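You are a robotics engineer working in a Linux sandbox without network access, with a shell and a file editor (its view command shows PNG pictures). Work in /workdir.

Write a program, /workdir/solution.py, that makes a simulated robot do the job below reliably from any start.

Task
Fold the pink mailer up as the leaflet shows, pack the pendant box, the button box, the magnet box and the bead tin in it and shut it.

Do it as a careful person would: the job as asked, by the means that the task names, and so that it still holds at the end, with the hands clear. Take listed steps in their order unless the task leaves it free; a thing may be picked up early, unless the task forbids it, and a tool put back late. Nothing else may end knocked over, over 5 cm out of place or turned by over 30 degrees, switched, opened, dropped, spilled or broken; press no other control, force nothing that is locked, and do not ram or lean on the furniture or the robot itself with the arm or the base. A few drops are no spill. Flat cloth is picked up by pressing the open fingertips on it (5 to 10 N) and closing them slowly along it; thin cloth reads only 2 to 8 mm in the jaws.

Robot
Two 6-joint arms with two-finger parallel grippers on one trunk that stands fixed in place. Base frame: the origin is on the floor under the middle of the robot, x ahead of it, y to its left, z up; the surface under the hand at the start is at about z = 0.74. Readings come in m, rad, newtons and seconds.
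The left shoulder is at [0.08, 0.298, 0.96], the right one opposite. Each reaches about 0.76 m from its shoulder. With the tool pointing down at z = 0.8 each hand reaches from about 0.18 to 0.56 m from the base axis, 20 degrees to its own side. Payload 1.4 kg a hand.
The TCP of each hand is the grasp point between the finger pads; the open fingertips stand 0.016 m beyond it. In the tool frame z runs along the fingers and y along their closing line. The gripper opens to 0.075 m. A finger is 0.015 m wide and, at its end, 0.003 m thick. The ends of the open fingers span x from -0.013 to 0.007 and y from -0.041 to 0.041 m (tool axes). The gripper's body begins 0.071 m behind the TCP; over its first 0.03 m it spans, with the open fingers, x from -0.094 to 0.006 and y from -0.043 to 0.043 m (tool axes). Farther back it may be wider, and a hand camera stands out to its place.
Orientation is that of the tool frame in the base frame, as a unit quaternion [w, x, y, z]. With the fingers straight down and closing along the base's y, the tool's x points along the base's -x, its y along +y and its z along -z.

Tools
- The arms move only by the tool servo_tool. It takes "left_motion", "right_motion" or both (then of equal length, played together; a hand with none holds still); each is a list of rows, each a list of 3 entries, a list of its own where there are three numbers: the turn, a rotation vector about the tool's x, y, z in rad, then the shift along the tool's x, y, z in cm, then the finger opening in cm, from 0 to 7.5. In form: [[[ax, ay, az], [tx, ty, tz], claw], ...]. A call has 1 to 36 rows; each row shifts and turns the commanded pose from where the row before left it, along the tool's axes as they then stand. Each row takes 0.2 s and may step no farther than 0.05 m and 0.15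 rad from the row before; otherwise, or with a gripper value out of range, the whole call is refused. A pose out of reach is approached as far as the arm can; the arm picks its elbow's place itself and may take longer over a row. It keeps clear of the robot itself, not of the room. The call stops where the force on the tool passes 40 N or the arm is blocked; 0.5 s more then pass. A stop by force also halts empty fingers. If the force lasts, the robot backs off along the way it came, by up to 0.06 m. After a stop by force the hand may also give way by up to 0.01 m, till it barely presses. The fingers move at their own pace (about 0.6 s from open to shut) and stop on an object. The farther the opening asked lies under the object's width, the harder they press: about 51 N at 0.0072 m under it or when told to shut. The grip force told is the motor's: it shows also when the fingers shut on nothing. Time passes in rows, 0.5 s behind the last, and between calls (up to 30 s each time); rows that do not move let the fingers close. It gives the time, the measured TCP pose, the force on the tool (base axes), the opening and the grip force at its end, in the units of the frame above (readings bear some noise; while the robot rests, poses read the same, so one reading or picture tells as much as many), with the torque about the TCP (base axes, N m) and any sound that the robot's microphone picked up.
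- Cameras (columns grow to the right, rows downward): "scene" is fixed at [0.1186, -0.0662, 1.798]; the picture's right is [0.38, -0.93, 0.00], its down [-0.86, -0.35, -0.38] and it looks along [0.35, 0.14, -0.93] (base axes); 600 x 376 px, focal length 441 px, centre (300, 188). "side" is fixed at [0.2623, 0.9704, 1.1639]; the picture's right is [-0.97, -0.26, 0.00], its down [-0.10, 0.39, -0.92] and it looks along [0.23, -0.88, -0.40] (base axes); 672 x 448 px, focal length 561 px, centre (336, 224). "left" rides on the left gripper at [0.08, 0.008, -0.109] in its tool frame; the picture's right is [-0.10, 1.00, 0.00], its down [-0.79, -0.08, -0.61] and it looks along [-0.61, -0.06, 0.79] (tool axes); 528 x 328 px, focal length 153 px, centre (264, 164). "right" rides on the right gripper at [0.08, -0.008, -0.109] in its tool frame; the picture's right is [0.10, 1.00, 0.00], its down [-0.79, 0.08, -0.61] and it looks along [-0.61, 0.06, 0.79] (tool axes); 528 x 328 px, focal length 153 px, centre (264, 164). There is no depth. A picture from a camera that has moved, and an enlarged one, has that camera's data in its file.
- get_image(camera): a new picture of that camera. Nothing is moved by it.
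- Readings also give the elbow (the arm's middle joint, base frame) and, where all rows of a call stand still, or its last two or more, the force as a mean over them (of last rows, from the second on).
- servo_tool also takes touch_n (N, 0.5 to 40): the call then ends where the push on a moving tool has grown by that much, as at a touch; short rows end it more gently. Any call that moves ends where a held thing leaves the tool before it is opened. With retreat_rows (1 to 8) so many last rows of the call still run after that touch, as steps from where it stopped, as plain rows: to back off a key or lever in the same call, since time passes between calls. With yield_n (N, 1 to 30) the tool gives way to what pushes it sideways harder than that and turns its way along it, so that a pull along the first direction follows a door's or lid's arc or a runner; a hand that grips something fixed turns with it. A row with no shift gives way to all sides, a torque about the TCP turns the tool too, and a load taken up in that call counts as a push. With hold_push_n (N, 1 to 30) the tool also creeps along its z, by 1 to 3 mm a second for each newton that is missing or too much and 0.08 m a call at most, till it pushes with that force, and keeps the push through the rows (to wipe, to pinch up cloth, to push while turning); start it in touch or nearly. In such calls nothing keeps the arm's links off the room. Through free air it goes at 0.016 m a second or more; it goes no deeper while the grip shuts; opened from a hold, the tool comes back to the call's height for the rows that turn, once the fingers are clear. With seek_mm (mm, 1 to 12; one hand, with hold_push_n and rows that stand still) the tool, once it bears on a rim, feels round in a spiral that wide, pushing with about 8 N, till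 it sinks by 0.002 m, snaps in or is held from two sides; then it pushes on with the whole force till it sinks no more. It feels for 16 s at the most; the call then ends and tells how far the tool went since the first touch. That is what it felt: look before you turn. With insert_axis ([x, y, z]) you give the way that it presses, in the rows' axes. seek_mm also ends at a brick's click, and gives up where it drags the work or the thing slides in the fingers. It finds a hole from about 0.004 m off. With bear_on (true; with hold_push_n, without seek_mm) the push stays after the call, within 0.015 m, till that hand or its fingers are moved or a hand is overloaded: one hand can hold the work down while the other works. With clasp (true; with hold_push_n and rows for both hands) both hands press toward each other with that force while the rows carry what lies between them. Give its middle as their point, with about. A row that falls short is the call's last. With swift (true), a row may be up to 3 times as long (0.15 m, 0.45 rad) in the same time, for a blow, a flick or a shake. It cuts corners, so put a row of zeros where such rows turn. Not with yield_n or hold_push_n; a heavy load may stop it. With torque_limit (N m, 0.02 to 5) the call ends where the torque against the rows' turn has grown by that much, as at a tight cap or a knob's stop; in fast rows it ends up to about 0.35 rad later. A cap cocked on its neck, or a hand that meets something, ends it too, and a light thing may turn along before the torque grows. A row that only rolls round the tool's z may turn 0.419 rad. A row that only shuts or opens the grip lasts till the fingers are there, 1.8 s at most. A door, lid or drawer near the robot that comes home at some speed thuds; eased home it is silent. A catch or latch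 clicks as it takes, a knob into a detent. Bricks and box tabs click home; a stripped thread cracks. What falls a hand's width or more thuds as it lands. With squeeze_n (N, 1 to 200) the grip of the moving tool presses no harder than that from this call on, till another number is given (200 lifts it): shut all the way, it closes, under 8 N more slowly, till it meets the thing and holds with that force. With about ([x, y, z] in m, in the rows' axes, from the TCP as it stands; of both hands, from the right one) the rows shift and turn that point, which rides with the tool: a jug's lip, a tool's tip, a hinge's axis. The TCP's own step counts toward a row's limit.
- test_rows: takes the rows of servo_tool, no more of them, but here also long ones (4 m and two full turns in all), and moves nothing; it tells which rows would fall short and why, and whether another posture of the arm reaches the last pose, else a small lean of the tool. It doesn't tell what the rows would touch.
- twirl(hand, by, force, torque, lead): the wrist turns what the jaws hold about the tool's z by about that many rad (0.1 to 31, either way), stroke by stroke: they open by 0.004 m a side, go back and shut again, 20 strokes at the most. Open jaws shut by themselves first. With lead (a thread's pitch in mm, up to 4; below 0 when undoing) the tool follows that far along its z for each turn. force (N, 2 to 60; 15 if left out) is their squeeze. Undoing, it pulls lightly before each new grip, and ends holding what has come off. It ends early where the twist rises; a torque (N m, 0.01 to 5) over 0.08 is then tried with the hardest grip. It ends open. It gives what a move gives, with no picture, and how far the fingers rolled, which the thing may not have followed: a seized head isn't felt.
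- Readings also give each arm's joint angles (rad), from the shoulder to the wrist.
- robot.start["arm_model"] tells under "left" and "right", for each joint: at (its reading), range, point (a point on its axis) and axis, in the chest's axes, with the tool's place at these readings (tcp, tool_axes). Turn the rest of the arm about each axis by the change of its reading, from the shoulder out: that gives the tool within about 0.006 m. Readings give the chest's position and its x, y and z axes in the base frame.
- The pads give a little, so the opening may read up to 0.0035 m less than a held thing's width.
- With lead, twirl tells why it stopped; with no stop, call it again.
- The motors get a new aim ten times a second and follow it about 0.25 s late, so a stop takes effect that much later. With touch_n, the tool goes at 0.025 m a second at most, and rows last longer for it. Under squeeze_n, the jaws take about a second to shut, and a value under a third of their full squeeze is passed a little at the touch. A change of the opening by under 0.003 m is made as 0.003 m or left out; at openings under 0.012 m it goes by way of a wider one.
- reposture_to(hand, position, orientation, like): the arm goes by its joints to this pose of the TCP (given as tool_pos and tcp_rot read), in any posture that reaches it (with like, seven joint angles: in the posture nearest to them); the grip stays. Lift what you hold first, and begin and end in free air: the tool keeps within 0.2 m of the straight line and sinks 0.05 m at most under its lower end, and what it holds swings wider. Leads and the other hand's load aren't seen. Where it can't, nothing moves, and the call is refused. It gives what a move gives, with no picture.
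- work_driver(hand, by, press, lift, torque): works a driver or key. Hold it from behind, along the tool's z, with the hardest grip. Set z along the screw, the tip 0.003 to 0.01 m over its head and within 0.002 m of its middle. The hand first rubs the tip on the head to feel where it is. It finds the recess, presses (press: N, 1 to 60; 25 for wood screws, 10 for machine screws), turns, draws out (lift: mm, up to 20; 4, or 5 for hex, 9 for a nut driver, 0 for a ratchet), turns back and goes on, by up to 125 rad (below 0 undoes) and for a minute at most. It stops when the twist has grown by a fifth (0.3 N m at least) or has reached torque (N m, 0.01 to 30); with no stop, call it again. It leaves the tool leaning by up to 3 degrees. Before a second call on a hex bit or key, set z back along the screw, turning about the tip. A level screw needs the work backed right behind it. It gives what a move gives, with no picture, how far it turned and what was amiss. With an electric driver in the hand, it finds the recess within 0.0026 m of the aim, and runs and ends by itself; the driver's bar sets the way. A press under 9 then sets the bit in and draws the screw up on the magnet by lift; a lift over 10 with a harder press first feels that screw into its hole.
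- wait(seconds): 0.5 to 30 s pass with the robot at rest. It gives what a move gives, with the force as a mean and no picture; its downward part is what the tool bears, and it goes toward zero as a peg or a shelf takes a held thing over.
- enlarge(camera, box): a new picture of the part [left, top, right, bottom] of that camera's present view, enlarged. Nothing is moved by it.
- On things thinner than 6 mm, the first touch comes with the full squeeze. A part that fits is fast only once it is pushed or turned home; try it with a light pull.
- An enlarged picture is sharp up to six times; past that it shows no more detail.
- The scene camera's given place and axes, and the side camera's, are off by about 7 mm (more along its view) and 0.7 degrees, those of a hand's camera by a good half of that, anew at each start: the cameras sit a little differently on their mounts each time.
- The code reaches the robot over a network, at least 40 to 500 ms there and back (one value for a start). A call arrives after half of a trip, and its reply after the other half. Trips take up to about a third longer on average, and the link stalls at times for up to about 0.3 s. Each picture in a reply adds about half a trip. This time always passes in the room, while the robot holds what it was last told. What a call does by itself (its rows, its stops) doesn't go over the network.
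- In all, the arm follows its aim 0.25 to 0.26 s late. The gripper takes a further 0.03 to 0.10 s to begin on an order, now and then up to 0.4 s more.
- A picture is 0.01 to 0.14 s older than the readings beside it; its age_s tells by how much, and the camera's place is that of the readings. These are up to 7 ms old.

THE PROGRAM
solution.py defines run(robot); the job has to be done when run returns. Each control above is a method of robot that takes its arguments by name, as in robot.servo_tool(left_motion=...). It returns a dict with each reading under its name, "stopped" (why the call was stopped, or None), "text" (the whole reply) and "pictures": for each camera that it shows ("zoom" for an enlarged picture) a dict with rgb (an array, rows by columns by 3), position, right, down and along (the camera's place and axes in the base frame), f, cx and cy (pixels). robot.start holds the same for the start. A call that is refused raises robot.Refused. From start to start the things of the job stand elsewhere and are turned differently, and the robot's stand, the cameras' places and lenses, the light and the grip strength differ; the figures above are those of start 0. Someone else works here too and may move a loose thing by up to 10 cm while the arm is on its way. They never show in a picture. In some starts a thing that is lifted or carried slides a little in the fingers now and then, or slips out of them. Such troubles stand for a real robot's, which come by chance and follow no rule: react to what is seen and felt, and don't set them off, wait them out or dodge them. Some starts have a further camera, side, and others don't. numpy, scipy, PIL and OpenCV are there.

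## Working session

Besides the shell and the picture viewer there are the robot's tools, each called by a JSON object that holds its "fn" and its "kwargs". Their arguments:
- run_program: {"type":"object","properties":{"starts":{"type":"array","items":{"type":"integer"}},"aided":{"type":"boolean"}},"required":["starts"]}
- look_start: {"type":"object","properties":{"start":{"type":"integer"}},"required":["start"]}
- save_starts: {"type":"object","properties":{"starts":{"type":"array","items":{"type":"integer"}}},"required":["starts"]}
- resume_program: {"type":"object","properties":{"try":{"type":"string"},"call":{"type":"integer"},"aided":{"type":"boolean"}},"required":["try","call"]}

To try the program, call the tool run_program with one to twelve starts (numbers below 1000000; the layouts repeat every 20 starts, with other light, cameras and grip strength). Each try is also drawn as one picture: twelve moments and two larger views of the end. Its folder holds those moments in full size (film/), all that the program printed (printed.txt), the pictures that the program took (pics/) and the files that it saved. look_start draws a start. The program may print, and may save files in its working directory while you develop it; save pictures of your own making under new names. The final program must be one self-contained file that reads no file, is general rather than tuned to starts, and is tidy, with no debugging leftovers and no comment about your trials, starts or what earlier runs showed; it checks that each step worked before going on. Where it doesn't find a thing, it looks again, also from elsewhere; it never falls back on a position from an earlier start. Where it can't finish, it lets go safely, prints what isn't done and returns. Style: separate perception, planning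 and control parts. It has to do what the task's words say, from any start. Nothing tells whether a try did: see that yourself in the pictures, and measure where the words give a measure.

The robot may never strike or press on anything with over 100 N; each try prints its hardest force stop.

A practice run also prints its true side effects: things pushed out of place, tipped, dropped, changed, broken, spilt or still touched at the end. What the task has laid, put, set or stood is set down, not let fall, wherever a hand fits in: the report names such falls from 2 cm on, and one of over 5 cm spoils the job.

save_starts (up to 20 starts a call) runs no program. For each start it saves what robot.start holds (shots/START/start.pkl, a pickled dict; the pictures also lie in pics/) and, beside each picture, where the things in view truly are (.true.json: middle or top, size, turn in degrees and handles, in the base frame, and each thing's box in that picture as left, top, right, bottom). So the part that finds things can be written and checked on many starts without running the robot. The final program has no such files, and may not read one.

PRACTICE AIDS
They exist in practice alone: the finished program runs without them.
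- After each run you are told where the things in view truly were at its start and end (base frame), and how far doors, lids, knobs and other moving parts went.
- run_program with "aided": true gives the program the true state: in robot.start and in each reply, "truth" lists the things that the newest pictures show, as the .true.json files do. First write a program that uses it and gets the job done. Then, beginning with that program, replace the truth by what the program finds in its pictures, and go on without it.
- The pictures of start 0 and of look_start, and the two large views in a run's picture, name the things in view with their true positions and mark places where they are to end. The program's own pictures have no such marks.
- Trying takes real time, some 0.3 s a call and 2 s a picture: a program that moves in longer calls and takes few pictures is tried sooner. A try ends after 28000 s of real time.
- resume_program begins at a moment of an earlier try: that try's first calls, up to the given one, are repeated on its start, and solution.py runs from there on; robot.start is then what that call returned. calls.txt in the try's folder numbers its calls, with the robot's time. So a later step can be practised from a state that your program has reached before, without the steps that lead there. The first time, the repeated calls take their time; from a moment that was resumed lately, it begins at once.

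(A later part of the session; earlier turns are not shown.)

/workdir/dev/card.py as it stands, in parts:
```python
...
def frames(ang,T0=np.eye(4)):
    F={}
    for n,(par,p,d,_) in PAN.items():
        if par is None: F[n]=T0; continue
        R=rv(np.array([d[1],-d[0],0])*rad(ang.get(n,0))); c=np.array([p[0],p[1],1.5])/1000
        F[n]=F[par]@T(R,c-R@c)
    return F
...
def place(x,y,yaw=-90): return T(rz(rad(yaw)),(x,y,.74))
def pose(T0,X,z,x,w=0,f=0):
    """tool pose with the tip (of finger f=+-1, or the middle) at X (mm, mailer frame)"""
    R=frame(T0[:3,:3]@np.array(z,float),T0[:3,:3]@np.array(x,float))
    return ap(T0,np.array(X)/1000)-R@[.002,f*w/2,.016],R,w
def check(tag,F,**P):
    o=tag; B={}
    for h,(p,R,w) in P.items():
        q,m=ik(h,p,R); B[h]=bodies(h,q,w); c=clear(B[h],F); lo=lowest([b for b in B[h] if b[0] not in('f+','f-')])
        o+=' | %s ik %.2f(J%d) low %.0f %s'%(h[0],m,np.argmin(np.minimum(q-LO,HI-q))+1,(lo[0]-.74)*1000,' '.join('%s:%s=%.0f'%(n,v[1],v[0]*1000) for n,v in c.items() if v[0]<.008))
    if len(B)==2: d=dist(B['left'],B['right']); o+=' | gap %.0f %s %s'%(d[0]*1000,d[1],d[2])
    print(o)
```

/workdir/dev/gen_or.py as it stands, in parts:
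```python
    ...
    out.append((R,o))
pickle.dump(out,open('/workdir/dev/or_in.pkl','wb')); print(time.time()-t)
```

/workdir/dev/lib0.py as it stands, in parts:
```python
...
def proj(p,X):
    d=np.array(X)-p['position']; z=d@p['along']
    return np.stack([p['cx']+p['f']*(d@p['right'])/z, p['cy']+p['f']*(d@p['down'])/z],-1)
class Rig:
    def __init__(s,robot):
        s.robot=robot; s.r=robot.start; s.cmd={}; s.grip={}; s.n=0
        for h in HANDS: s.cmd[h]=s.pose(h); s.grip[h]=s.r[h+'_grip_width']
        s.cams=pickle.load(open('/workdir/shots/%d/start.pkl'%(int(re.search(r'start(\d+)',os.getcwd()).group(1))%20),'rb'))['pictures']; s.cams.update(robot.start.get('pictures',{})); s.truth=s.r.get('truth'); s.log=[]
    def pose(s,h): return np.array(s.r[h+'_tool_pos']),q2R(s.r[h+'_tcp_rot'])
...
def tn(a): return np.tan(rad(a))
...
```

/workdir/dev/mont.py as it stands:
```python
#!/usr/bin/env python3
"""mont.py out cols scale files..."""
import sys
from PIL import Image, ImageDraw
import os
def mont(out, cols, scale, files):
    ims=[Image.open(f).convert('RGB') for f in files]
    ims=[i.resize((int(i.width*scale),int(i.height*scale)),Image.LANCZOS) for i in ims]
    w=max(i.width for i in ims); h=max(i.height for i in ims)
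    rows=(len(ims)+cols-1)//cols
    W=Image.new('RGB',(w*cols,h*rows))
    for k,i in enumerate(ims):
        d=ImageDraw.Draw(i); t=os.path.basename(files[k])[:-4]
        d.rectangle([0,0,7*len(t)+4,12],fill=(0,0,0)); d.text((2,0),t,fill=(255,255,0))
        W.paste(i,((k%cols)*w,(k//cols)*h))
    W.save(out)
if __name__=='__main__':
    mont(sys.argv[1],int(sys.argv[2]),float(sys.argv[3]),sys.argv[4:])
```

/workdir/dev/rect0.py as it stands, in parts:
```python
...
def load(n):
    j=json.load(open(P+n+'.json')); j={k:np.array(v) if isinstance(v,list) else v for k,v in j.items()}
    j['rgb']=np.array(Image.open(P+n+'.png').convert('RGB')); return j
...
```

```bash
cd /workdir; cat runs/023_start*/log.txt | sed 's/R.E=[0-9.]* //g; s/^[0-9]* t[0-9]* //; s/  */ /g'; python3 dev/mont.py pics/m.png 4 .6 runs/023_start*/pics/*zoom.png
```

```text
try 14 14
touch tip [ -23.4 -137. 1.8] err [0.4 1. 0. ] F [-0.6 -1.5 1.2] | [0. 0.] -94.0 t0 
meet tip [ -24.6 -134.9 1.1] err [-0.9 -8. -0.8] F [ 0.1 -3.5 3.9] | [0. 0.] -94.0 t0 
edge tip [ -25.2 -133.9 0.5] err [ -1.6 -17.2 -1.1] F [ 0.7 -7.2 8.4] | [0. 0.] -94.0 t0 
lift 2 tip [ -26.2 -130.3 2.4] err [ -2.6 -14. -4.9] F [-0.7 -4.7 -0.5] | [-1. -0.] -94.0 t0 FW=0.4
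lift 4 tip [ -26.1 -130.6 4.1] err [ -2.5 -14.2 -5.8] F [-1. -3.8 -1.8] | [-1. -0.] -94.0 t0 FW=1.6
lift 7 tip [ -26.2 -130.5 8.5] err [ -2.6 -14.2 -5.3] F [ 0.4 -3.9 -1. ] | [-1. -0.] -94.0 t0 FW=4.9
lift 12 tip [ -24.9 -121.3 15.6] err [-1.2 -6.2 -3.5] F [ 0.5 -0.5 -2.1] | [-1. -0.] -94.0 t0 
off tip [ -22.7 -171.3 27.1] err [ 1.1 3. -1.2] F [ 1.9 0.4 -0.5] | [-1. -0.] -94.0 t0 
try 14 20
touch tip [ -24.4 -134.7 1.8] err [-0.6 3.3 0. ] F [1.5 0.3 1.7] | [0. 0.] -94.0 t0 
meet tip [ -25.1 -131.5 1.3] err [-1.4 -4.7 -0.4] F [ 0.3 -3.3 3.3] | [0. 0.] -94.0 t0 
edge tip [ -26.4 -129.9 0.3] err [ -2.9 -19. -1. ] F [ 1. -8. 9.3] | [0. 0.] -94.0 t0 
lift 2 tip [ -27.2 -128.5 3.4] err [ -3.7 -17.7 -4.4] F [-1. -5.6 -0.9] | [-1. 2.] -94.0 t0 FW=1.3
lift 4 tip [ -27.8 -128.2 5.4] err [ -4.2 -17.2 -5. ] F [-0.4 -5.4 -0.7] | [-1. 2.] -94.0 t0 FW=2.9
lift 7 tip [ -27.9 -127.8 8.1] err [ -4.4 -16.8 -6. ] F [-0.2 -4.9 -2.4] | [-1. 2.] -94.0 t0 FW=4.9
lift 12 tip [ -27.8 -127.3 14.9] err [ -4.2 -16.6 -5.2] F [-0.7 -4.8 -2.2] | [-1. 2.] -94.0 t0 FW=9.6
lift 20 tip [ -27.7 -115.4 26.2] err [-3.4 -6.9 -2.7] F [ 1.9 0.2 -5.6] | [-2. 2.] -94.0 t0 
off tip [ -23.9 -164.3 38.8] err [0. 3.3 1. ] F [ 1.1 0.4 -0.8] | [-2. 2.] -94.0 t0 
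try 18 20
touch tip [ -23.9 -135.6 2.3] err [-0. 2.5 0. ] F [1.2 0.9 1.9] | [0. 0.] -94.0 t0 
meet tip [ -24.9 -131.9 2. ] err [-1.2 -5.1 -0.2] F [-1.2 -3.8 0. ] | [0. 0.] -94.0 t0 
edge tip [ -26.6 -130.1 0.5] err [ -3. -18.8 -1.5] F [ 2.6 -8.9 13.6] | [0. 0.] -94.0 t0 
lift 2 tip [ -27.5 -128.6 1.9] err [ -4. -17.3 -6.6] F [ 2. -3.9 -0.2] | [-1. 1.] -95.0 t0 
lift 4 tip [ -28.5 -127.8 4.5] err [ -4.9 -16.5 -6.3] F [ 1.7 -3.7 -0.9] | [-2. 2.] -95.0 t0 FW=1.7
lift 7 tip [ -28.6 -127.9 7.4] err [ -5.1 -16.6 -7.2] F [ 1. -4.3 -1.8] | [-2. 2.] -95.0 t0 FW=3.8
lift 12 tip [ -28.7 -126.9 14. ] err [ -5. -15.9 -6.7] F [ 1.2 -4.7 -2.4] | [-2. 2.] -95.0 t0 FW=8.6
lift 20 tip [ -28.1 -114. 24.4] err [-4. -5.3 -5. ] F [ 1.6 -0.3 -4.6] | [-3. 2.] -95.0 t0 
off tip [ -24. -163.7 36.8] err [-0.1 3.9 -1.6] F [ 1. 0.1 -0.1] | [-3. 2.] -95.0 t0 
try 18 28
touch tip [ -25.1 -133.5 3.5] err [-1.2 4.5 0. ] F [ 1.5 0.7 -0.2] | [0. 0.] -95.0 t0 
meet tip [ -26. -131.3 2.2] err [-2.3 -4.4 -1.2] F [-1.4 -3.5 0. ] | [0. 0.] -95.0 t0 
edge tip [ -27.9 -128.9 0.4] err [ -4.4 -25.2 -2.5] F [ 2.5 -10.9 12.5] | [0. 0.] -95.0 t0 
lift 2 tip [ -31.3 -125.2 2.6] err [ -7.5 -21.7 -7.2] F [ 1.3 -4.3 -0.2] | [-2. 4.] -96.0 t0 FW=0.4
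lift 4 tip [ -31.8 -124.6 4.9] err [ -7.8 -20.9 -7.3] F [-0.1 -6.1 -1.3] | [-3. 5.] -96.0 t0 FW=2.1
lift 7 tip [ -32.1 -124.1 8.7] err [ -8.2 -20.2 -7.2] F [-0.2 -5.6 -2.1] | [-3. 5.] -96.0 t0 FW=4.8
lift 12 tip [ -32.2 -123.8 14.1] err [ -8.2 -19.8 -7.8] F [-0.5 -4.3 -2.2] | [-3. 5.] -96.0 t0 FW=8.9
lift 20 tip [ -32.2 -110.7 25. ] err [-7.5 -8.6 -5.1] F [-0.8 0.6 -7.2] | [-4. 4.] -96.0 t0 
off tip [ -24.7 -159.1 38.6] err [-0.7 2. -0.3] F [ 1.7 1.5 -1. ] | [-5. 3.] -96.0 t0 
try 18 14
touch tip [ -25.6 -137.8 2.3] err [-1.4 0.2 0. ] F [0.9 0.5 1. ] | [0. 0.] -94.0 t0 
meet tip [ -25.5 -134.7 1.6] err [-1.5 -7.9 -0.5] F [-0.2 -4.9 6.3] | [0. 0.] -94.0 t0 
edge tip [ -26.1 -133.8 0.9] err [ -2.3 -17.1 -0.9] F [ 2. -8.8 13.1] | [0. 0.] -94.0 t0 
lift 2 tip [ -26.2 -131.5 2.4] err [ -2.4 -15.2 -5.2] F [ 1.7 -4. 0. ] | [0. 0.] -94.0 t0 
lift 4 tip [ -26.2 -131.3 4.2] err [ -2.5 -15. -5.9] F [ 2.1 -2.6 -2.7] | [0. 0.] -94.0 t0 FW=1.2
lift 7 tip [ -25.3 -120.7 9.7] err [-1.4 -5.5 -3.2] F [ 0.4 -0.6 -1.5] | [0. 0.] -94.0 t0 FW=1.1
 [15] ["left hand out of reach, approached as far as the arm can: row 4 (row 4: the arm would meet the robot's body; short by 0.01 m and 0.0 rad)"]
off tip [ -23.9 -165.5 19.1] err [0. 0. 0.] F [ 0.3 0.9 -0.5] | [0. 0.] -94.0 t0 FW=1.1
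try 14 28
touch tip [ -24. -137.7 1.7] err [-0.1 0.2 0. ] F [1.9 0.9 2.5] | [0. 0.] -94.0 t0 FW=1.1
meet tip [ -25.3 -135.9 0.9] err [-1.4 -9. -0.7] F [-0. -4. 6.3] | [0. 0.] -94.0 t0 FW=1.1
edge tip [ -27.2 -133.3 -0.1] err [ -3.8 -29.7 -1.6] F [ 2.8 -9.4 12.4] | [0. 0.] -94.0 t0 FW=1.1
lift 2 tip [ -29.7 -127. 1.9] err [ -6.2 -23.8 -6.1] F [ 0.5 -5.7 0.1] | [-2. 2.] -94.0 t0 FW=1.4
lift 4 tip [ -30.1 -126.8 3.5] err [ -6.4 -23.4 -6.9] F [-0.4 -5.5 -2.1] | [-2. 3.] -94.0 t0 FW=2.6
lift 7 tip [ -30.8 -126.5 7.2] err [ -7.1 -22.9 -6.9] F [-1. -5.2 -1.1] | [-2. 3.] -95.0 t0 FW=5.2
lift 12 tip [ -30.8 -125.7 12.4] err [ -7.1 -22. -7.6] F [-0.9 -5.5 -1.3] | [-3. 3.] -95.0 t0 FW=9.1
lift 20 tip [ -31. -124. 22.2] err [ -7.2 -21.1 -7.3] F [-1.2 -5.3 -1.8] | [-3. 3.] -95.0 t1 BW=1.1 FW=14.2
lift 32 tip [ -33.5 -121.8 34.5] err [ -9.4 -21.8 -8.8] F [ 0.1 -3. -9.4] | [-4. 3.] -95.0 t3 BW=3.3 FW=17.7 ROW=0.5
lift 48 tip [ -45.6 -123.5 48.7] err [-19.4 -30.8 -11.6] F [ -3.2 -8.2 -14.4] | [-10. 1.] -97.0 t0 FW=3.7
off tip [ -26.2 -151.5 65.4] err [-2.1 -1.3 -1.2] F [ 2. 1.3 -0.6] | [-10. 1.] -97.0 t0 FW=3.7
try 22 20
touch tip [ -25. -138. 2.9] err [-1. -0.1 0. ] F [ 1.4 -0.4 2.3] | [1. 1.] -97.0 t0 FW=3.7
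meet tip [ -26.1 -136.6 2. ] err [-2.1 -9.5 -0.9] F [ 1.3 -6.9 10.9] | [1. 1.] -97.0 t0 FW=3.7
edge tip [ -27.9 -135. 0.5] err [ -3.8 -23.5 -1.9] F [ 3.3 -12.6 24.7] | [1. 1.] -97.0 t0 FW=3.7
lift 2 tip [ -28. -127.7 2.5] err [ -4.1 -17. -5.7] F [ 3.3 -5.7 6.3] | [1. 2.] -97.0 t0 FW=3.3
lift 4 tip [ -27.7 -127.5 3.3] err [ -3.9 -16.7 -7.4] F [ 1. -4.8 0. ] | [1. 2.] -97.0 t0 FW=3.7
lift 7 tip [ -27.7 -127.5 7.3] err [ -4. -16.6 -7.2] F [ 0.9 -3.8 -1.2] | [1. 2.] -97.0 t0 FW=6.4
lift 12 tip [ -27.8 -126.2 13.1] err [ -3.9 -15.6 -7.5] F [-0.1 -5.6 -1.6] | [1. 2.] -97.0 t0 FW=10.7
lift 20 tip [ -27.8 -124.4 22.3] err [ -3.9 -15.2 -8. ] F [-0.1 -3. -2.6] | [-0. 2.] -97.0 t0 FW=17.4
lift 32 tip [ -27.9 -119.3 36. ] err [ -3.9 -14.4 -8.1] F [-0.6 -3.1 -3.1] | [-0. 2.] -97.0 t1 BW=0.9 FW=26.5
lift 48 tip [ -39.6 -117.5 50.6] err [-13.4 -21.4 -10.4] F [-1.1 -4.8 -9.8] | [-4. 1.] -98.0 t0 FW=7.3 ROW=0.4
off tip [ -24.2 -154.1 67.4] err [-0.2 -0.4 -1.2] F [ 1.5 1.5 -0.7] | [-4. 1.] -98.0 t0 FW=7.3 ROW=0.4
try 11 20
touch tip [ -24.6 -137.5 1.4] err [-0.7 0.5 0. ] F [1.2 1.3 3.3] | [0. 0.] -98.0 t0 FW=7.3
meet tip [ -25.2 -129.9 1.2] err [-1.4 -3.6 0.4] F [-1.3 -0.5 1. ] | [0. 0.] -98.0 t0 FW=7.3
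edge tip [ -26.4 -128.4 0.2] err [ -3. -18. -0.2] F [ 1. -6.3 6.9] | [0. 0.] -98.0 t0 FW=7.2
lift 2 tip [ -26.4 -127.9 3.1] err [ -3. -17.6 -3.8] F [ 1.1 -4. -1.3] | [0. 0.] -98.0 t0 FW=8.7
lift 4 tip [ -26.5 -127.7 5.4] err [ -3.1 -17.3 -4.1] F [-0.4 -5.4 -1. ] | [0. 0.] -98.0 t0 FW=10.3
lift 7 tip [ -26.7 -127. 9.1] err [ -3.3 -16.5 -4.1] F [-0.2 -5.1 -0.7] | [0. 0.] -98.0 t0 FW=12.9
lift 12 tip [ -26.8 -125.4 14.7] err [ -3.3 -15.3 -4.5] F [ 0.4 -3.3 -2.2] | [0. 0.] -98.0 t0 FW=17.2
lift 20 tip [ -26.8 -121.8 24.9] err [ -3.1 -13.2 -3.9] F [-0.4 -3.6 -2.3] | [-1. -0.] -98.0 t0 FW=25.1
lift 32 tip [ -29.2 -118.7 37.7] err [ -5.3 -14.2 -5.1] F [ 1.3 -2.2 -6.3] | [-2. -0.] -99.0 t1 BW=1.5 FW=28.9
lift 48 tip [ -42.7 -121.1 51.4] err [-16.9 -25.3 -8.9] F [ -1.6 -5.5 -11.6] | [-10. -3.] -101.0 t0 FW=9.4
off tip [ -28.4 -153.5 66.4] err [-4.6 0.1 -0.6] F [ 0.3 0. -1.3] | [-10. -1.] -101.0 t0 FW=9.4
```

```bash
cd /workdir
cat > /tmp/a.py <<'EOF'
import sys; sys.path.insert(0,'/workdir/dev')
from card import *
T0=place(.384,.004,-94)
H=pose(T0,(-5,35,3),(-.35,0,-1),(0,-1,0),0)
for z in (8,15,25,35):
    check('z%d'%z,frames(dict(FW=0),T0),left=pose(T0,(-27,-127,z),(0,tn(14),-1),(-1,0,0),.06,-1),right=H)
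ims=[]
for s in range(20):
    st=pickle.load(open('/workdir/shots/%d/start.pkl'%s,'rb')); p=st['pictures']['scene']
    X,Y=np.meshgrid(np.arange(.95,.05,-.003),np.arange(.65,-.55,-.003),indexing='ij')
    u=proj({k:np.array(v) if k!='rgb' else v for k,v in p.items()},np.stack([X,Y,np.full_like(X,.74)],-1)).astype(np.float32)
    im=cv2.remap(p['rgb'],u[...,0],u[...,1],cv2.INTER_LINEAR)[...,::-1].copy()
    for x in np.arange(.2,.91,.1): cv2.line(im,(0,int((.95-x)/.003)),(8,int((.95-x)/.003)),(0,255,255),2)
    cv2.drawMarker(im,(int(.65/.003),int((.95-.38)/.003)),(255,0,0),0,14,2)
    for y in(.3,-.3): cv2.circle(im,(int((.65-y)/.003),int((.95-.06)/.003)),6,(0,255,0),-1)
    cv2.putText(im,str(s),(12,22),0,.8,(0,255,0),2); ims.append(im)
cv2.imwrite('/workdir/pics/m.png',np.vstack([np.hstack(ims[i:i+5]) for i in range(0,20,5)]))
EOF
python3 /tmp/a.py
```

```text
(no output)
```

View /workdir/pics/m.png

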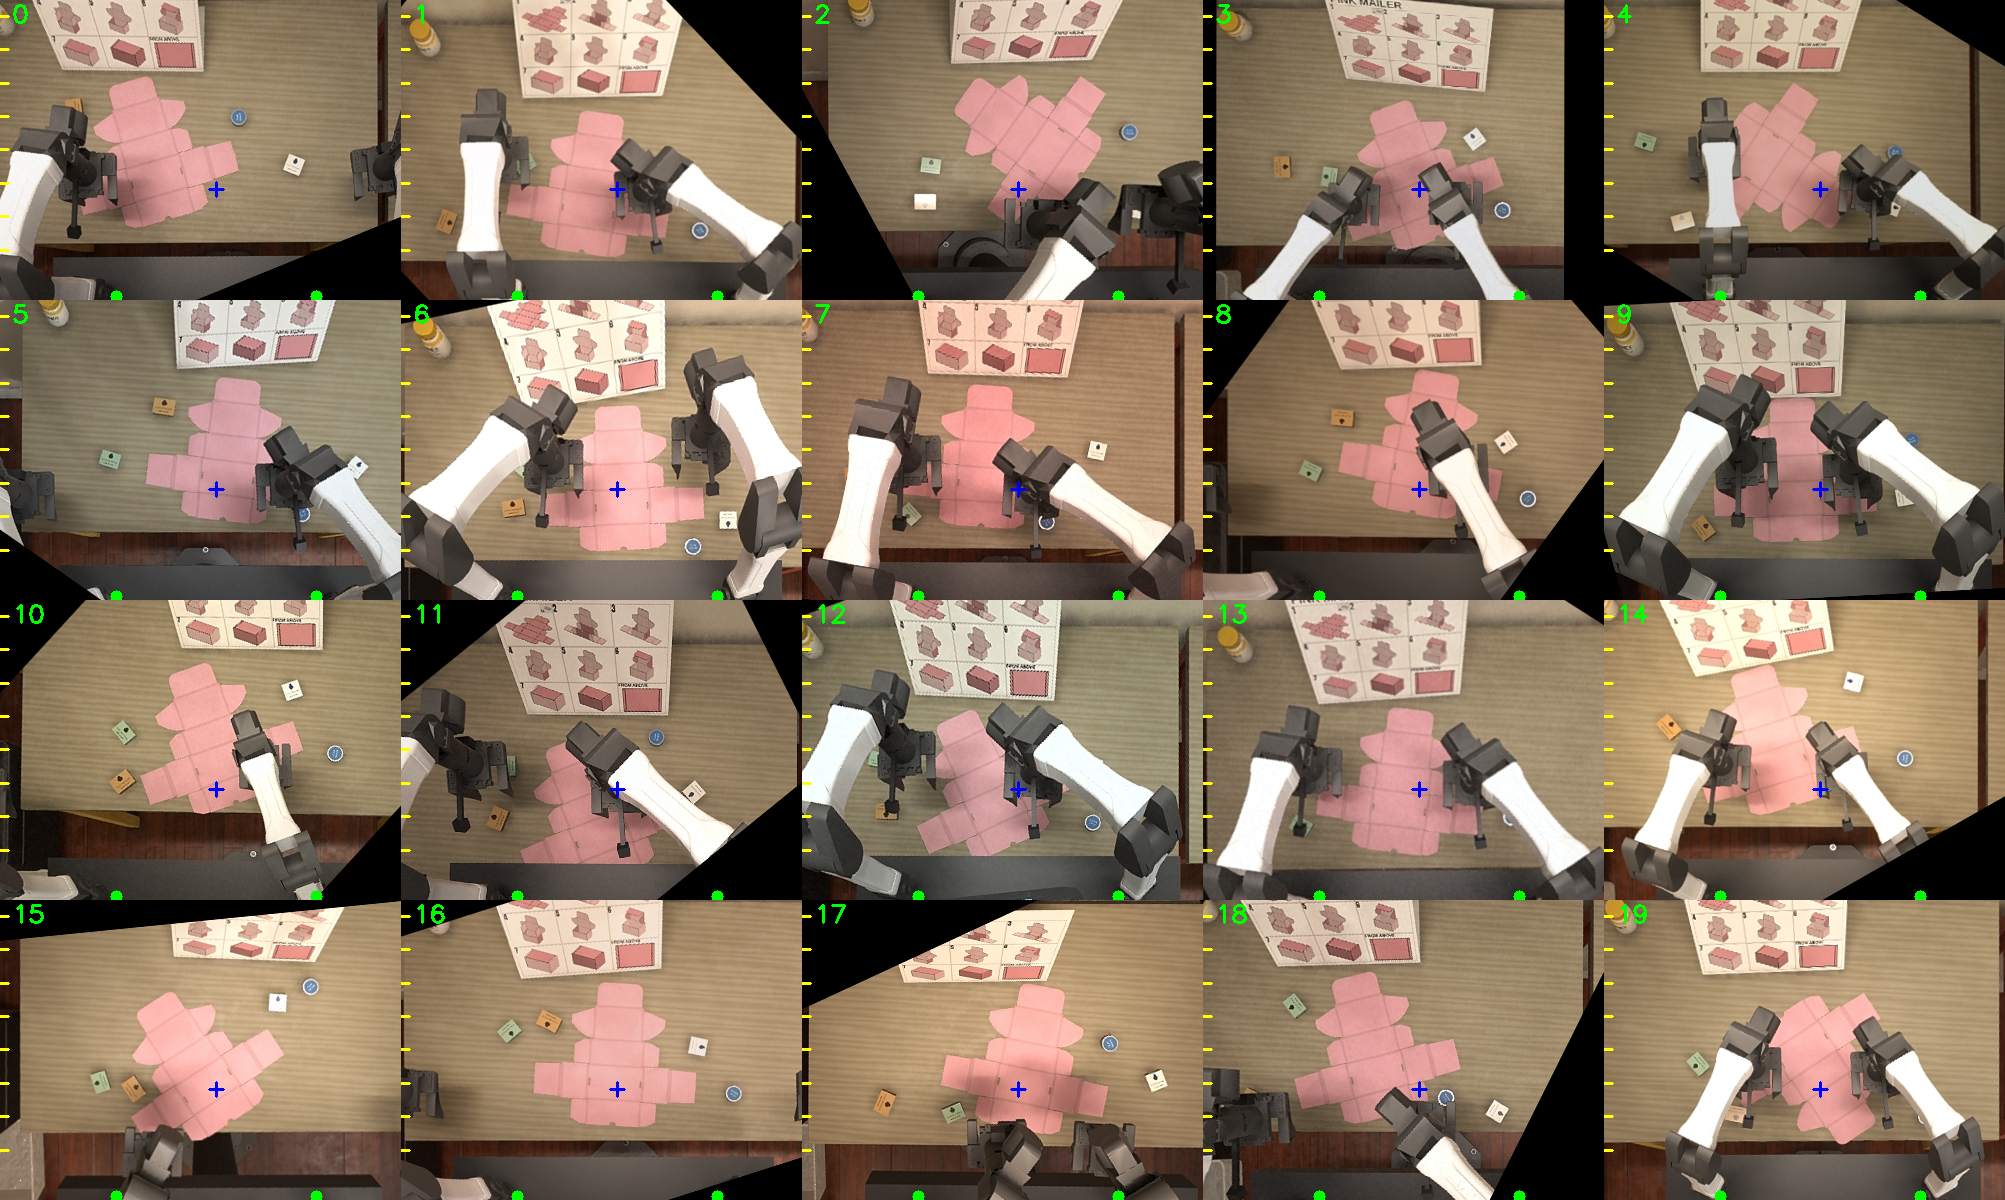

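```bash
cd /workdir; ls; ls dev; wc -l dev/*.py
```

```text
__pycache__
dev
log.txt
pics
runs
shots
solution.py
start0
an_or.py
card.py
e1.py
e2.py
e3.py
e4.py
gen_or.py
geom.py
kin0.py
lib0.py
mk.sh
model.py
mont.py
or_in.pkl
ov.py
rect0.npy
rect0.py
   13 dev/an_or.py
   79 dev/card.py
   27 dev/e1.py
   19 dev/e2.py
   14 dev/e3.py
   14 dev/e4.py
   22 dev/gen_or.py
   18 dev/geom.py
   14 dev/kin0.py
  133 dev/lib0.py
   80 dev/model.py
   18 dev/mont.py
    9 dev/ov.py
   30 dev/rect0.py
  490 total
```

```bash
cd /workdir; cat dev/lib0.py; cat dev/card.py
```

```text
import re, json, time, os, pickle
import numpy as np
from scipy.spatial.transform import Rotation as Rot
np.set_printoptions(precision=4,suppress=True,linewidth=200)
HANDS=('left','right'); SIDE={'left':1,'right':-1}
R0=np.diag([-1.,1,-1])
def q2R(q): return Rot.from_quat([q[1],q[2],q[3],q[0]]).as_matrix()
def rx(a): return Rot.from_rotvec([a,0,0]).as_matrix()
def ry(a): return Rot.from_rotvec([0,a,0]).as_matrix()
def rz(a): return Rot.from_rotvec([0,0,a]).as_matrix()
def rv(v): return Rot.from_rotvec(np.asarray(v,float)).as_matrix()
def unit(v): v=np.asarray(v,float); return v/np.linalg.norm(v)
rad=np.radians; deg=np.degrees
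def frame(z,x):
    z=unit(z); x=unit(np.asarray(x,float)-z*(z@np.asarray(x,float))); return np.c_[x,np.cross(z,x),z]
LO=np.array([-2.58,-1.536,0.035,-1.536,-1.536,-2.059]); HI=np.array([2.58,2.059,3.054,1.536,1.536,2.059])
def ik(hand,p,R):
    W=p-R@[0.044,0,0.1663]-[0.06,0.3*SIDE[hand],0.96]
    a=np.arctan2(W[1],W[0]); M=rz(-a)@R@R0
    phi,b,c=Rot.from_matrix(M).as_euler('YXZ')
    r=np.hypot(W[0],W[1])-0.02+0.074*np.sin(phi); z=W[2]+0.074*np.cos(phi)
    L1,L2,off=0.264,np.hypot(.245,.06),np.arctan2(.06,.245)
    D=np.hypot(r,z); cs=(D*D-L1*L1-L2*L2)/(2*L1*L2)
    e=np.arccos(np.clip(cs,-1,1))
    q2=np.arctan2(r,z)-np.arctan2(L2*np.sin(e),L1+L2*np.cos(e)); q3=e+off
    q4=phi-q2-q3+np.pi
    q=np.array([a,q2,q3,q4,b,c])
    return q,min((q-LO).min(),(HI-q).min(),(L1+L2-D)*10)
def proj(p,X):
    d=np.array(X)-p['position']; z=d@p['along']
    return np.stack([p['cx']+p['f']*(d@p['right'])/z, p['cy']+p['f']*(d@p['down'])/z],-1)
class Rig:
    def __init__(s,robot):
        s.robot=robot; s.r=robot.start; s.cmd={}; s.grip={}; s.n=0
        for h in HANDS: s.cmd[h]=s.pose(h); s.grip[h]=s.r[h+'_grip_width']
        s.cams=pickle.load(open('/workdir/shots/%d/start.pkl'%(int(re.search(r'start(\d+)',os.getcwd()).group(1))%20),'rb'))['pictures']; s.cams.update(robot.start.get('pictures',{})); s.truth=s.r.get('truth'); s.log=[]
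    def pose(s,h): return np.array(s.r[h+'_tool_pos']),q2R(s.r[h+'_tcp_rot'])
    def force(s,h): return np.array(s.r[h+'_contact_force'])
    def sync(s,h): s.cmd[h]=s.pose(h)
    def call(s,name,**k):
        r=getattr(s.robot,name)(**k); s.n+=1
        if 'left_tool_pos' in r: s.r=r
        if r.get('truth'): s.truth=r['truth']
        return r
    def move(s,left=None,right=None,v=0.15,w=0.6,**opts):
        ways={h:x for h,x in (('left',left),('right',right)) if x}
        cur={h:s.cmd[h]+(s.grip[h],) for h in ways}; seq={h:[cur[h]] for h in ways}
        for i in range(max(len(x) for x in ways.values())):
            nxt={}; n=1
            for h,x in ways.items():
                t=x[min(i,len(x)-1)]; p0,Ra,g0=cur[h]
                p=p0 if t[0] is None else np.array(t[0],float); R=Ra if len(t)<2 or t[1] is None else t[1]; g=g0 if len(t)<3 or t[2] is None else t[2]
                nxt[h]=(p,R,g); a=Rot.from_matrix(Ra.T@R).magnitude()
                n=max(n,int(np.ceil(np.linalg.norm(p-p0)/min(v*.2,.049)-1e-6)),int(np.ceil(a/min(w*.2,.148)-1e-6)))
            for h in ways:
                p0,Ra,g0=cur[h]; p,R,g=nxt[h]; a=Rot.from_matrix(Ra.T@R).as_rotvec()
                for k in range(1,n+1): seq[h].append((p0+(p-p0)*k/n,Ra@rv(a*k/n),g))
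            cur=nxt
        for h in ways:
            mg=min(ik(h,p,R)[1] for p,R,g in seq[h])
            if mg<0: print('  !! IK margin',h,round(mg,2),ik(h,*seq[h][-1][:2])[0])
        N=len(next(iter(seq.values())))-1; i=0
        while i<N:
            j=min(N,i+36); args={}
            for h in ways:
                args[h+'_motion']=[[Rot.from_matrix(a[1].T@b[1]).as_rotvec().tolist(),(100*a[1].T@(b[0]-a[0])).tolist(),float(np.clip(b[2]*100,0,7.5))] for a,b in zip(seq[h][i:j],seq[h][i+1:j+1])]
            r=s.call('servo_tool',**args,**opts)
            extra=[l for l in r['text'].split('\n') if not re.match(r'(time|left_|right_|chest|left joints|right joints|stops so far)',l)]
            if extra and not (len(extra)==1 and 'changed by as much' in extra[0]): print('  [%d]'%s.n,[l.replace("the force on the tool changed by as much as was asked; the commanded pose now lies on the row's line, as far along as the tool got",'touch') for l in extra])
            if r['stopped']:
                m=re.search(r'row (\d+)',r['stopped']); k=i+int(m.group(1)) if m else j
                for h in ways:
                    a,b=seq[h][k-1],seq[h][k]; d=b[0]-a[0]; p,R=s.pose(h)
                    t=(p-a[0])@d/(d@d) if d@d>1e-12 else 1
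                    s.cmd[h]=(a[0]+d*t,R if Rot.from_matrix(a[1].T@b[1]).magnitude()>1e-3 else b[1]); s.grip[h]=b[2]
                    if 'now the measured one' in r['stopped']: s.sync(h)
                return r['stopped']
            for h in ways:
                s.cmd[h]=seq[h][j][:2]; s.grip[h]=seq[h][j][2]
                if h+' hand out of reach' in r['text']: s.sync(h)
            i=j
        return None
    def go(s,h,*ways,**k): return s.move(**{h:list(ways)},**k)
    def by(s,h,d,g=None,**k): return s.go(h,(s.cmd[h][0]+np.array(d),None,g),**k)
    def zoom(s,c,X,size):
        p=s.cams[c]; u=proj(p,X); H,W=p['rgb'].shape[:2]
        hh=min(H/2,size/2*p['f']/np.linalg.norm(np.array(X)-p['position'])); hw=hh*W/H
        u=np.clip(u,[hw,hh],[W-hw,H-hh])
        return s.call('enlarge',camera=c,box=[int(u[0]-hw),int(u[1]-hh),int(u[0]+hw),int(u[1]+hh)])['pictures']['zoom']
    def pic(s,c): return s.call('get_image',camera=c)['pictures'][c]
    def thing(s,n): return next((t for t in s.truth if t['name']==n),None)
    def mailer(s):
        m=s.thing('pink mailer'); c=np.array(m['centre']); c[2]=0.74; return c,rz(rad(m['yaw']))
    def angles(s):
        return ' '.join('%s=%.0f'%(''.join(w[0] for w in t['name'].split()[2:]).upper(),t['now']) for t in sorted(s.truth,key=lambda t:t['name']) if 'now' in t and abs(t['now'])>.7)
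    def say(s,tag,h=None):
        m=s.thing('pink mailer') if s.truth else None
        o='%d t%.0f %s |'%(s.n,s.r['time'],tag)
        for k in ([h] if h else HANDS): o+=' %s err %s F %s |'%(k[0],np.round((s.pose(k)[0]-s.cmd[k][0])*1000,1),s.force(k))
        if m: o+=' %s %s t%s %s'%(m['centre'],m['yaw'],m['tilt'],s.angles())
        print(o,flush=True)
    def bear(s,h,f,rows=5):
        R=s.cmd[h][1]
        r=s.call('servo_tool',**{h+'_motion':[[[0,0,0],[0,0,0],s.grip[h]*100]]*rows},hold_push_n=f,bear_on=True,insert_axis=(R.T@[0,0,-1]).tolist())
        extra=[l for l in r['text'].split('\n') if not re.match(r'(time|left_|right_|chest|left joints|right joints|stops so far)',l)]
        print('  bear',extra)
class Ex:
    def __init__(s,robot):
        s.g=Rig(robot); s.upd(); s.TIP={h:np.array([0.002,0,0.016]) for h in HANDS}
    def upd(s): s.c,s.M=s.g.mailer()
    def W(s,x,y,z): return s.c+s.M@np.array([x,y,z])/1000
    def D(s,x,y,z): return s.M@np.array([x,y,z],float)
    def at(s,h,X,R,grip=None): return (s.W(*X)-R@s.TIP[h],R,grip)
    def tip(s,h): p,R=s.g.pose(h); return np.round(s.M.T@(p+R@s.TIP[h]-s.c)*1000,1)
    def R(s,z,x): return frame(s.D(*z),s.D(*x))
    def say(s,tag,h):
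        g=s.g; m=g.thing('pink mailer')
        print('%d t%.0f %s tip %s err %s F %s | %s %s t%s %s'%(g.n,g.r['time'],tag,s.tip(h),np.round(s.M.T@(g.pose(h)[0]-g.cmd[h][0])*1000,1),np.round(s.M.T@g.force(h),1),np.round(s.M.T@(np.array(m['centre'])-s.c)*1000)[:2],m['yaw'],m['tilt'],' '.join('%s=%.1f'%(''.join(w[0] for w in t['name'].split()[2:]).upper(),t['now']) for t in sorted(g.truth,key=lambda t:t['name']) if 'now' in t and abs(t['now'])>.3)),flush=True)
    def down(s,h,d=.025,n=4):
        s.g.by(h,[0,0,-d]); s.g.by(h,[0,0,-.04],touch_n=n)
    def P(s,X,z,x,w=0,f=0):
        R=s.R(z,x); return s.W(*X)-R@[.002,f*w/2,.016],R,w
    def set(s,h,f=0,w=0): s.TIP[h]=np.array([.002,f*w/2,.016])
    def press(s,h,mm=8): s.g.by(h,[0,0,-mm/1000],v=.03)
    def ang(s,n):
        return next((t['now'] for t in s.g.truth if 'now' in t and ''.join(w[0] for w in t['name'].split()[2:]).upper()==n),None)
def startno(): return int(re.search(r'start(\d+)',os.getcwd()).group(1))
def tn(a): return np.tan(rad(a))
def sn(a): return np.sin(rad(a))
def cs(a): return np.cos(rad(a))
import builtins
def print(*a,**k):
    with open('log.txt','a') as f: builtins.print(*a,file=f)
from model import *
def mir(P,sx=1,sy=1): return [(sx*x,sy*y) for x,y in P]
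def sym(P): return P+mir(P,-1)[::-1]
def symy(P): return P+mir(P,1,-1)[::-1]
EAR=[(81,55),(123,55),(127,59),(127,110.5),(103,125),(81,127)]
WING=[(73,223.5),(140,198.5),(140,174.5),(127,160),(116.5,150),(98,138.5),(82,133),(73,131.5)]
# name: parent, hinge point, outward direction, outline
PAN={'B':(None,None,None,sym([(83.2,-51.5),(83.2,51.5)])),
 'FW':('B',(0,-51.5),(0,-1),sym([(80.5,-51.5),(80.5,-128.8)])),
 'BW':('B',(0,51.5),(0,1),sym([(80.5,51.5),(80.5,128.8)])),
 'L':('BW',(0,128.8),(0,1),sym([(72.7,128.8),(72.7,228)])),
 'TF':('L',(0,228),(0,1),sym([(67.5,228),(67.5,281),(66,289),(61.6,295),(55,299.5),(47.5,301)]))}
for n,s in(('L',-1),('R',1)):
    PAN[n+'FE']=('FW',(s*79.8,0),(s,0),mir(EAR,s,-1)); PAN[n+'BE']=('BW',(s*79.8,0),(s,0),mir(EAR,s))
    PAN[n+'LW']=('L',(s*72,0),(s,0),mir(WING,s))
    PAN[n+'OW']=('B',(s*83.2,0),(s,0),mir(symy([(83.2,53),(160.3,53)]),s))
    PAN[n+'WT']=(n+'OW',(s*160.3,0),(s,0),mir(symy([(160.3,53),(167.1,49)]),s))
    PAN[n+'IW']=(n+'WT',(s*167.1,0),(s,0),mir(symy([(167.1,48.7),(241.5,46),(241.5,9),(245,9)]),s))
def frames(ang,T0=np.eye(4)):
    F={}
    for n,(par,p,d,_) in PAN.items():
        if par is None: F[n]=T0; continue
        R=rv(np.array([d[1],-d[0],0])*rad(ang.get(n,0))); c=np.array([p[0],p[1],1.5])/1000
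        F[n]=F[par]@T(R,c-R@c)
    return F
def _grid(P,step=4):
    P=np.array(P,float); o=[a+(b-a)*t for a,b in zip(P,np.roll(P,-1,0)) for t in np.linspace(0,1,int(np.linalg.norm(b-a)/2)+2)]
    o+=[(x,y) for x in np.arange(P[:,0].min(),P[:,0].max(),step) for y in np.arange(P[:,1].min(),P[:,1].max(),step) if cv2.pointPolygonTest(P.astype(np.float32),(float(x),float(y)),False)>0]
    return np.c_[np.array(o),np.full(len(o),1.5)]/1000
GRID={n:_grid(v[3]) for n,v in PAN.items()}
def clear(B,F,only=None):
    """distance from the arm's bodies to each panel's surface"""
    o={}
    for n in (only or F):
        P=ap(F[n],GRID[n]); best=(.05,None)
        for k,s,Tb in B:
            Q=ap(np.linalg.inv(Tb),P); Q=Q[np.linalg.norm(Q-s.c,axis=1)<s.r+.05]
            if len(Q): best=min(best,(float(s.sd(Q).min())-.0015,k),key=lambda t:t[0])
        o[n]=best
    return o
def lowest(B): return min((float(ap(Tb,s.P)[:,2].min()),k) for k,s,Tb in B)
def cam(pos,at,f=700,W=600,H=450,up=(0,0,1)):
    a=unit(np.array(at)-pos); r=unit(np.cross(a,up)); return dict(position=np.array(pos,float),along=a,right=r,down=np.cross(a,r),f=f,cx=W/2,cy=H/2,size=(H,W))
def render(c,arms,F,extra=()):
    H,W=c['size']; img=np.full((H,W,3),235,np.uint8); Z=np.full((H,W),1e9)
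    tris=[]
    for polys,col in arms+list(extra):
        for p in polys: tris+=[(t,col) for t in p[ConvexHull(p).simplices]]
    for n,Tn in F.items():
        P=np.array(PAN[n][3],float); p=ap(Tn,np.r_[np.c_[P,np.zeros(len(P))],np.c_[P,np.full(len(P),3)]]/1000)
        tris+=[(t,(170,150,255) if n[-1]!='E' else (120,170,255)) for t in p[ConvexHull(p).simplices]]
    for t,col in tris:
        d=(t-c['position'])@c['along']
        if d.min()<.02: continue
        u=proj(c,t); x0,y0=np.maximum(np.floor(u.min(0)).astype(int),0); x1,y1=np.minimum(np.ceil(u.max(0)).astype(int)+1,(W,H))
        A=np.r_[u.T,np.ones((1,3))]
        if x1<=x0 or y1<=y0 or abs(np.linalg.det(A))<1e-6: continue
        X,Y=np.meshgrid(np.arange(x0,x1),np.arange(y0,y1)); b=np.stack([X,Y,np.ones_like(X)],-1)@np.linalg.inv(A).T
        z=1/np.maximum(b@(1/d),1e-9); m=(b.min(-1)>=-1e-6)&(z<Z[y0:y1,x0:x1])
        nn=unit(np.cross(t[1]-t[0],t[2]-t[0])); Z[y0:y1,x0:x1][m]=z[m]
        img[y0:y1,x0:x1][m]=np.array(col)*(.45+.55*abs(nn@unit([.3,.5,.8])))
    e=(np.abs(np.diff(Z,axis=0,prepend=Z[:1]))>.006)|(np.abs(np.diff(Z,axis=1,prepend=Z[:,:1]))>.006); img[e]=30
    return img
def views(poses,F,which='fs',W=420,H=340):
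    arms=[(arm(h,ik(h,p,R)[0],w),(230,170,120) if h=='left' else (130,220,130)) for h,(p,R,w) in poses.items()]
    c=F['B'][:3,3]+[0,0,.09]; V={'f':(-.9,0,.25),'s':(0,.9,.15),'r':(0,-.9,.15),'t':(-.02,0,1),'b':(.9,0,.3),'d':(-.6,.5,.5)}
    return np.hstack([render(cam(c+V[k],c,f=W*1.9,W=W,H=H),arms,F) for k in which])
def place(x,y,yaw=-90): return T(rz(rad(yaw)),(x,y,.74))
def pose(T0,X,z,x,w=0,f=0):
    """tool pose with the tip (of finger f=+-1, or the middle) at X (mm, mailer frame)"""
    R=frame(T0[:3,:3]@np.array(z,float),T0[:3,:3]@np.array(x,float))
    return ap(T0,np.array(X)/1000)-R@[.002,f*w/2,.016],R,w
def check(tag,F,**P):
    o=tag; B={}
    for h,(p,R,w) in P.items():
        q,m=ik(h,p,R); B[h]=bodies(h,q,w); c=clear(B[h],F); lo=lowest([b for b in B[h] if b[0] not in('f+','f-')])
        o+=' | %s ik %.2f(J%d) low %.0f %s'%(h[0],m,np.argmin(np.minimum(q-LO,HI-q))+1,(lo[0]-.74)*1000,' '.join('%s:%s=%.0f'%(n,v[1],v[0]*1000) for n,v in c.items() if v[0]<.008))
    if len(B)==2: d=dist(B['left'],B['right']); o+=' | gap %.0f %s %s'%(d[0]*1000,d[1],d[2])
    print(o)
```

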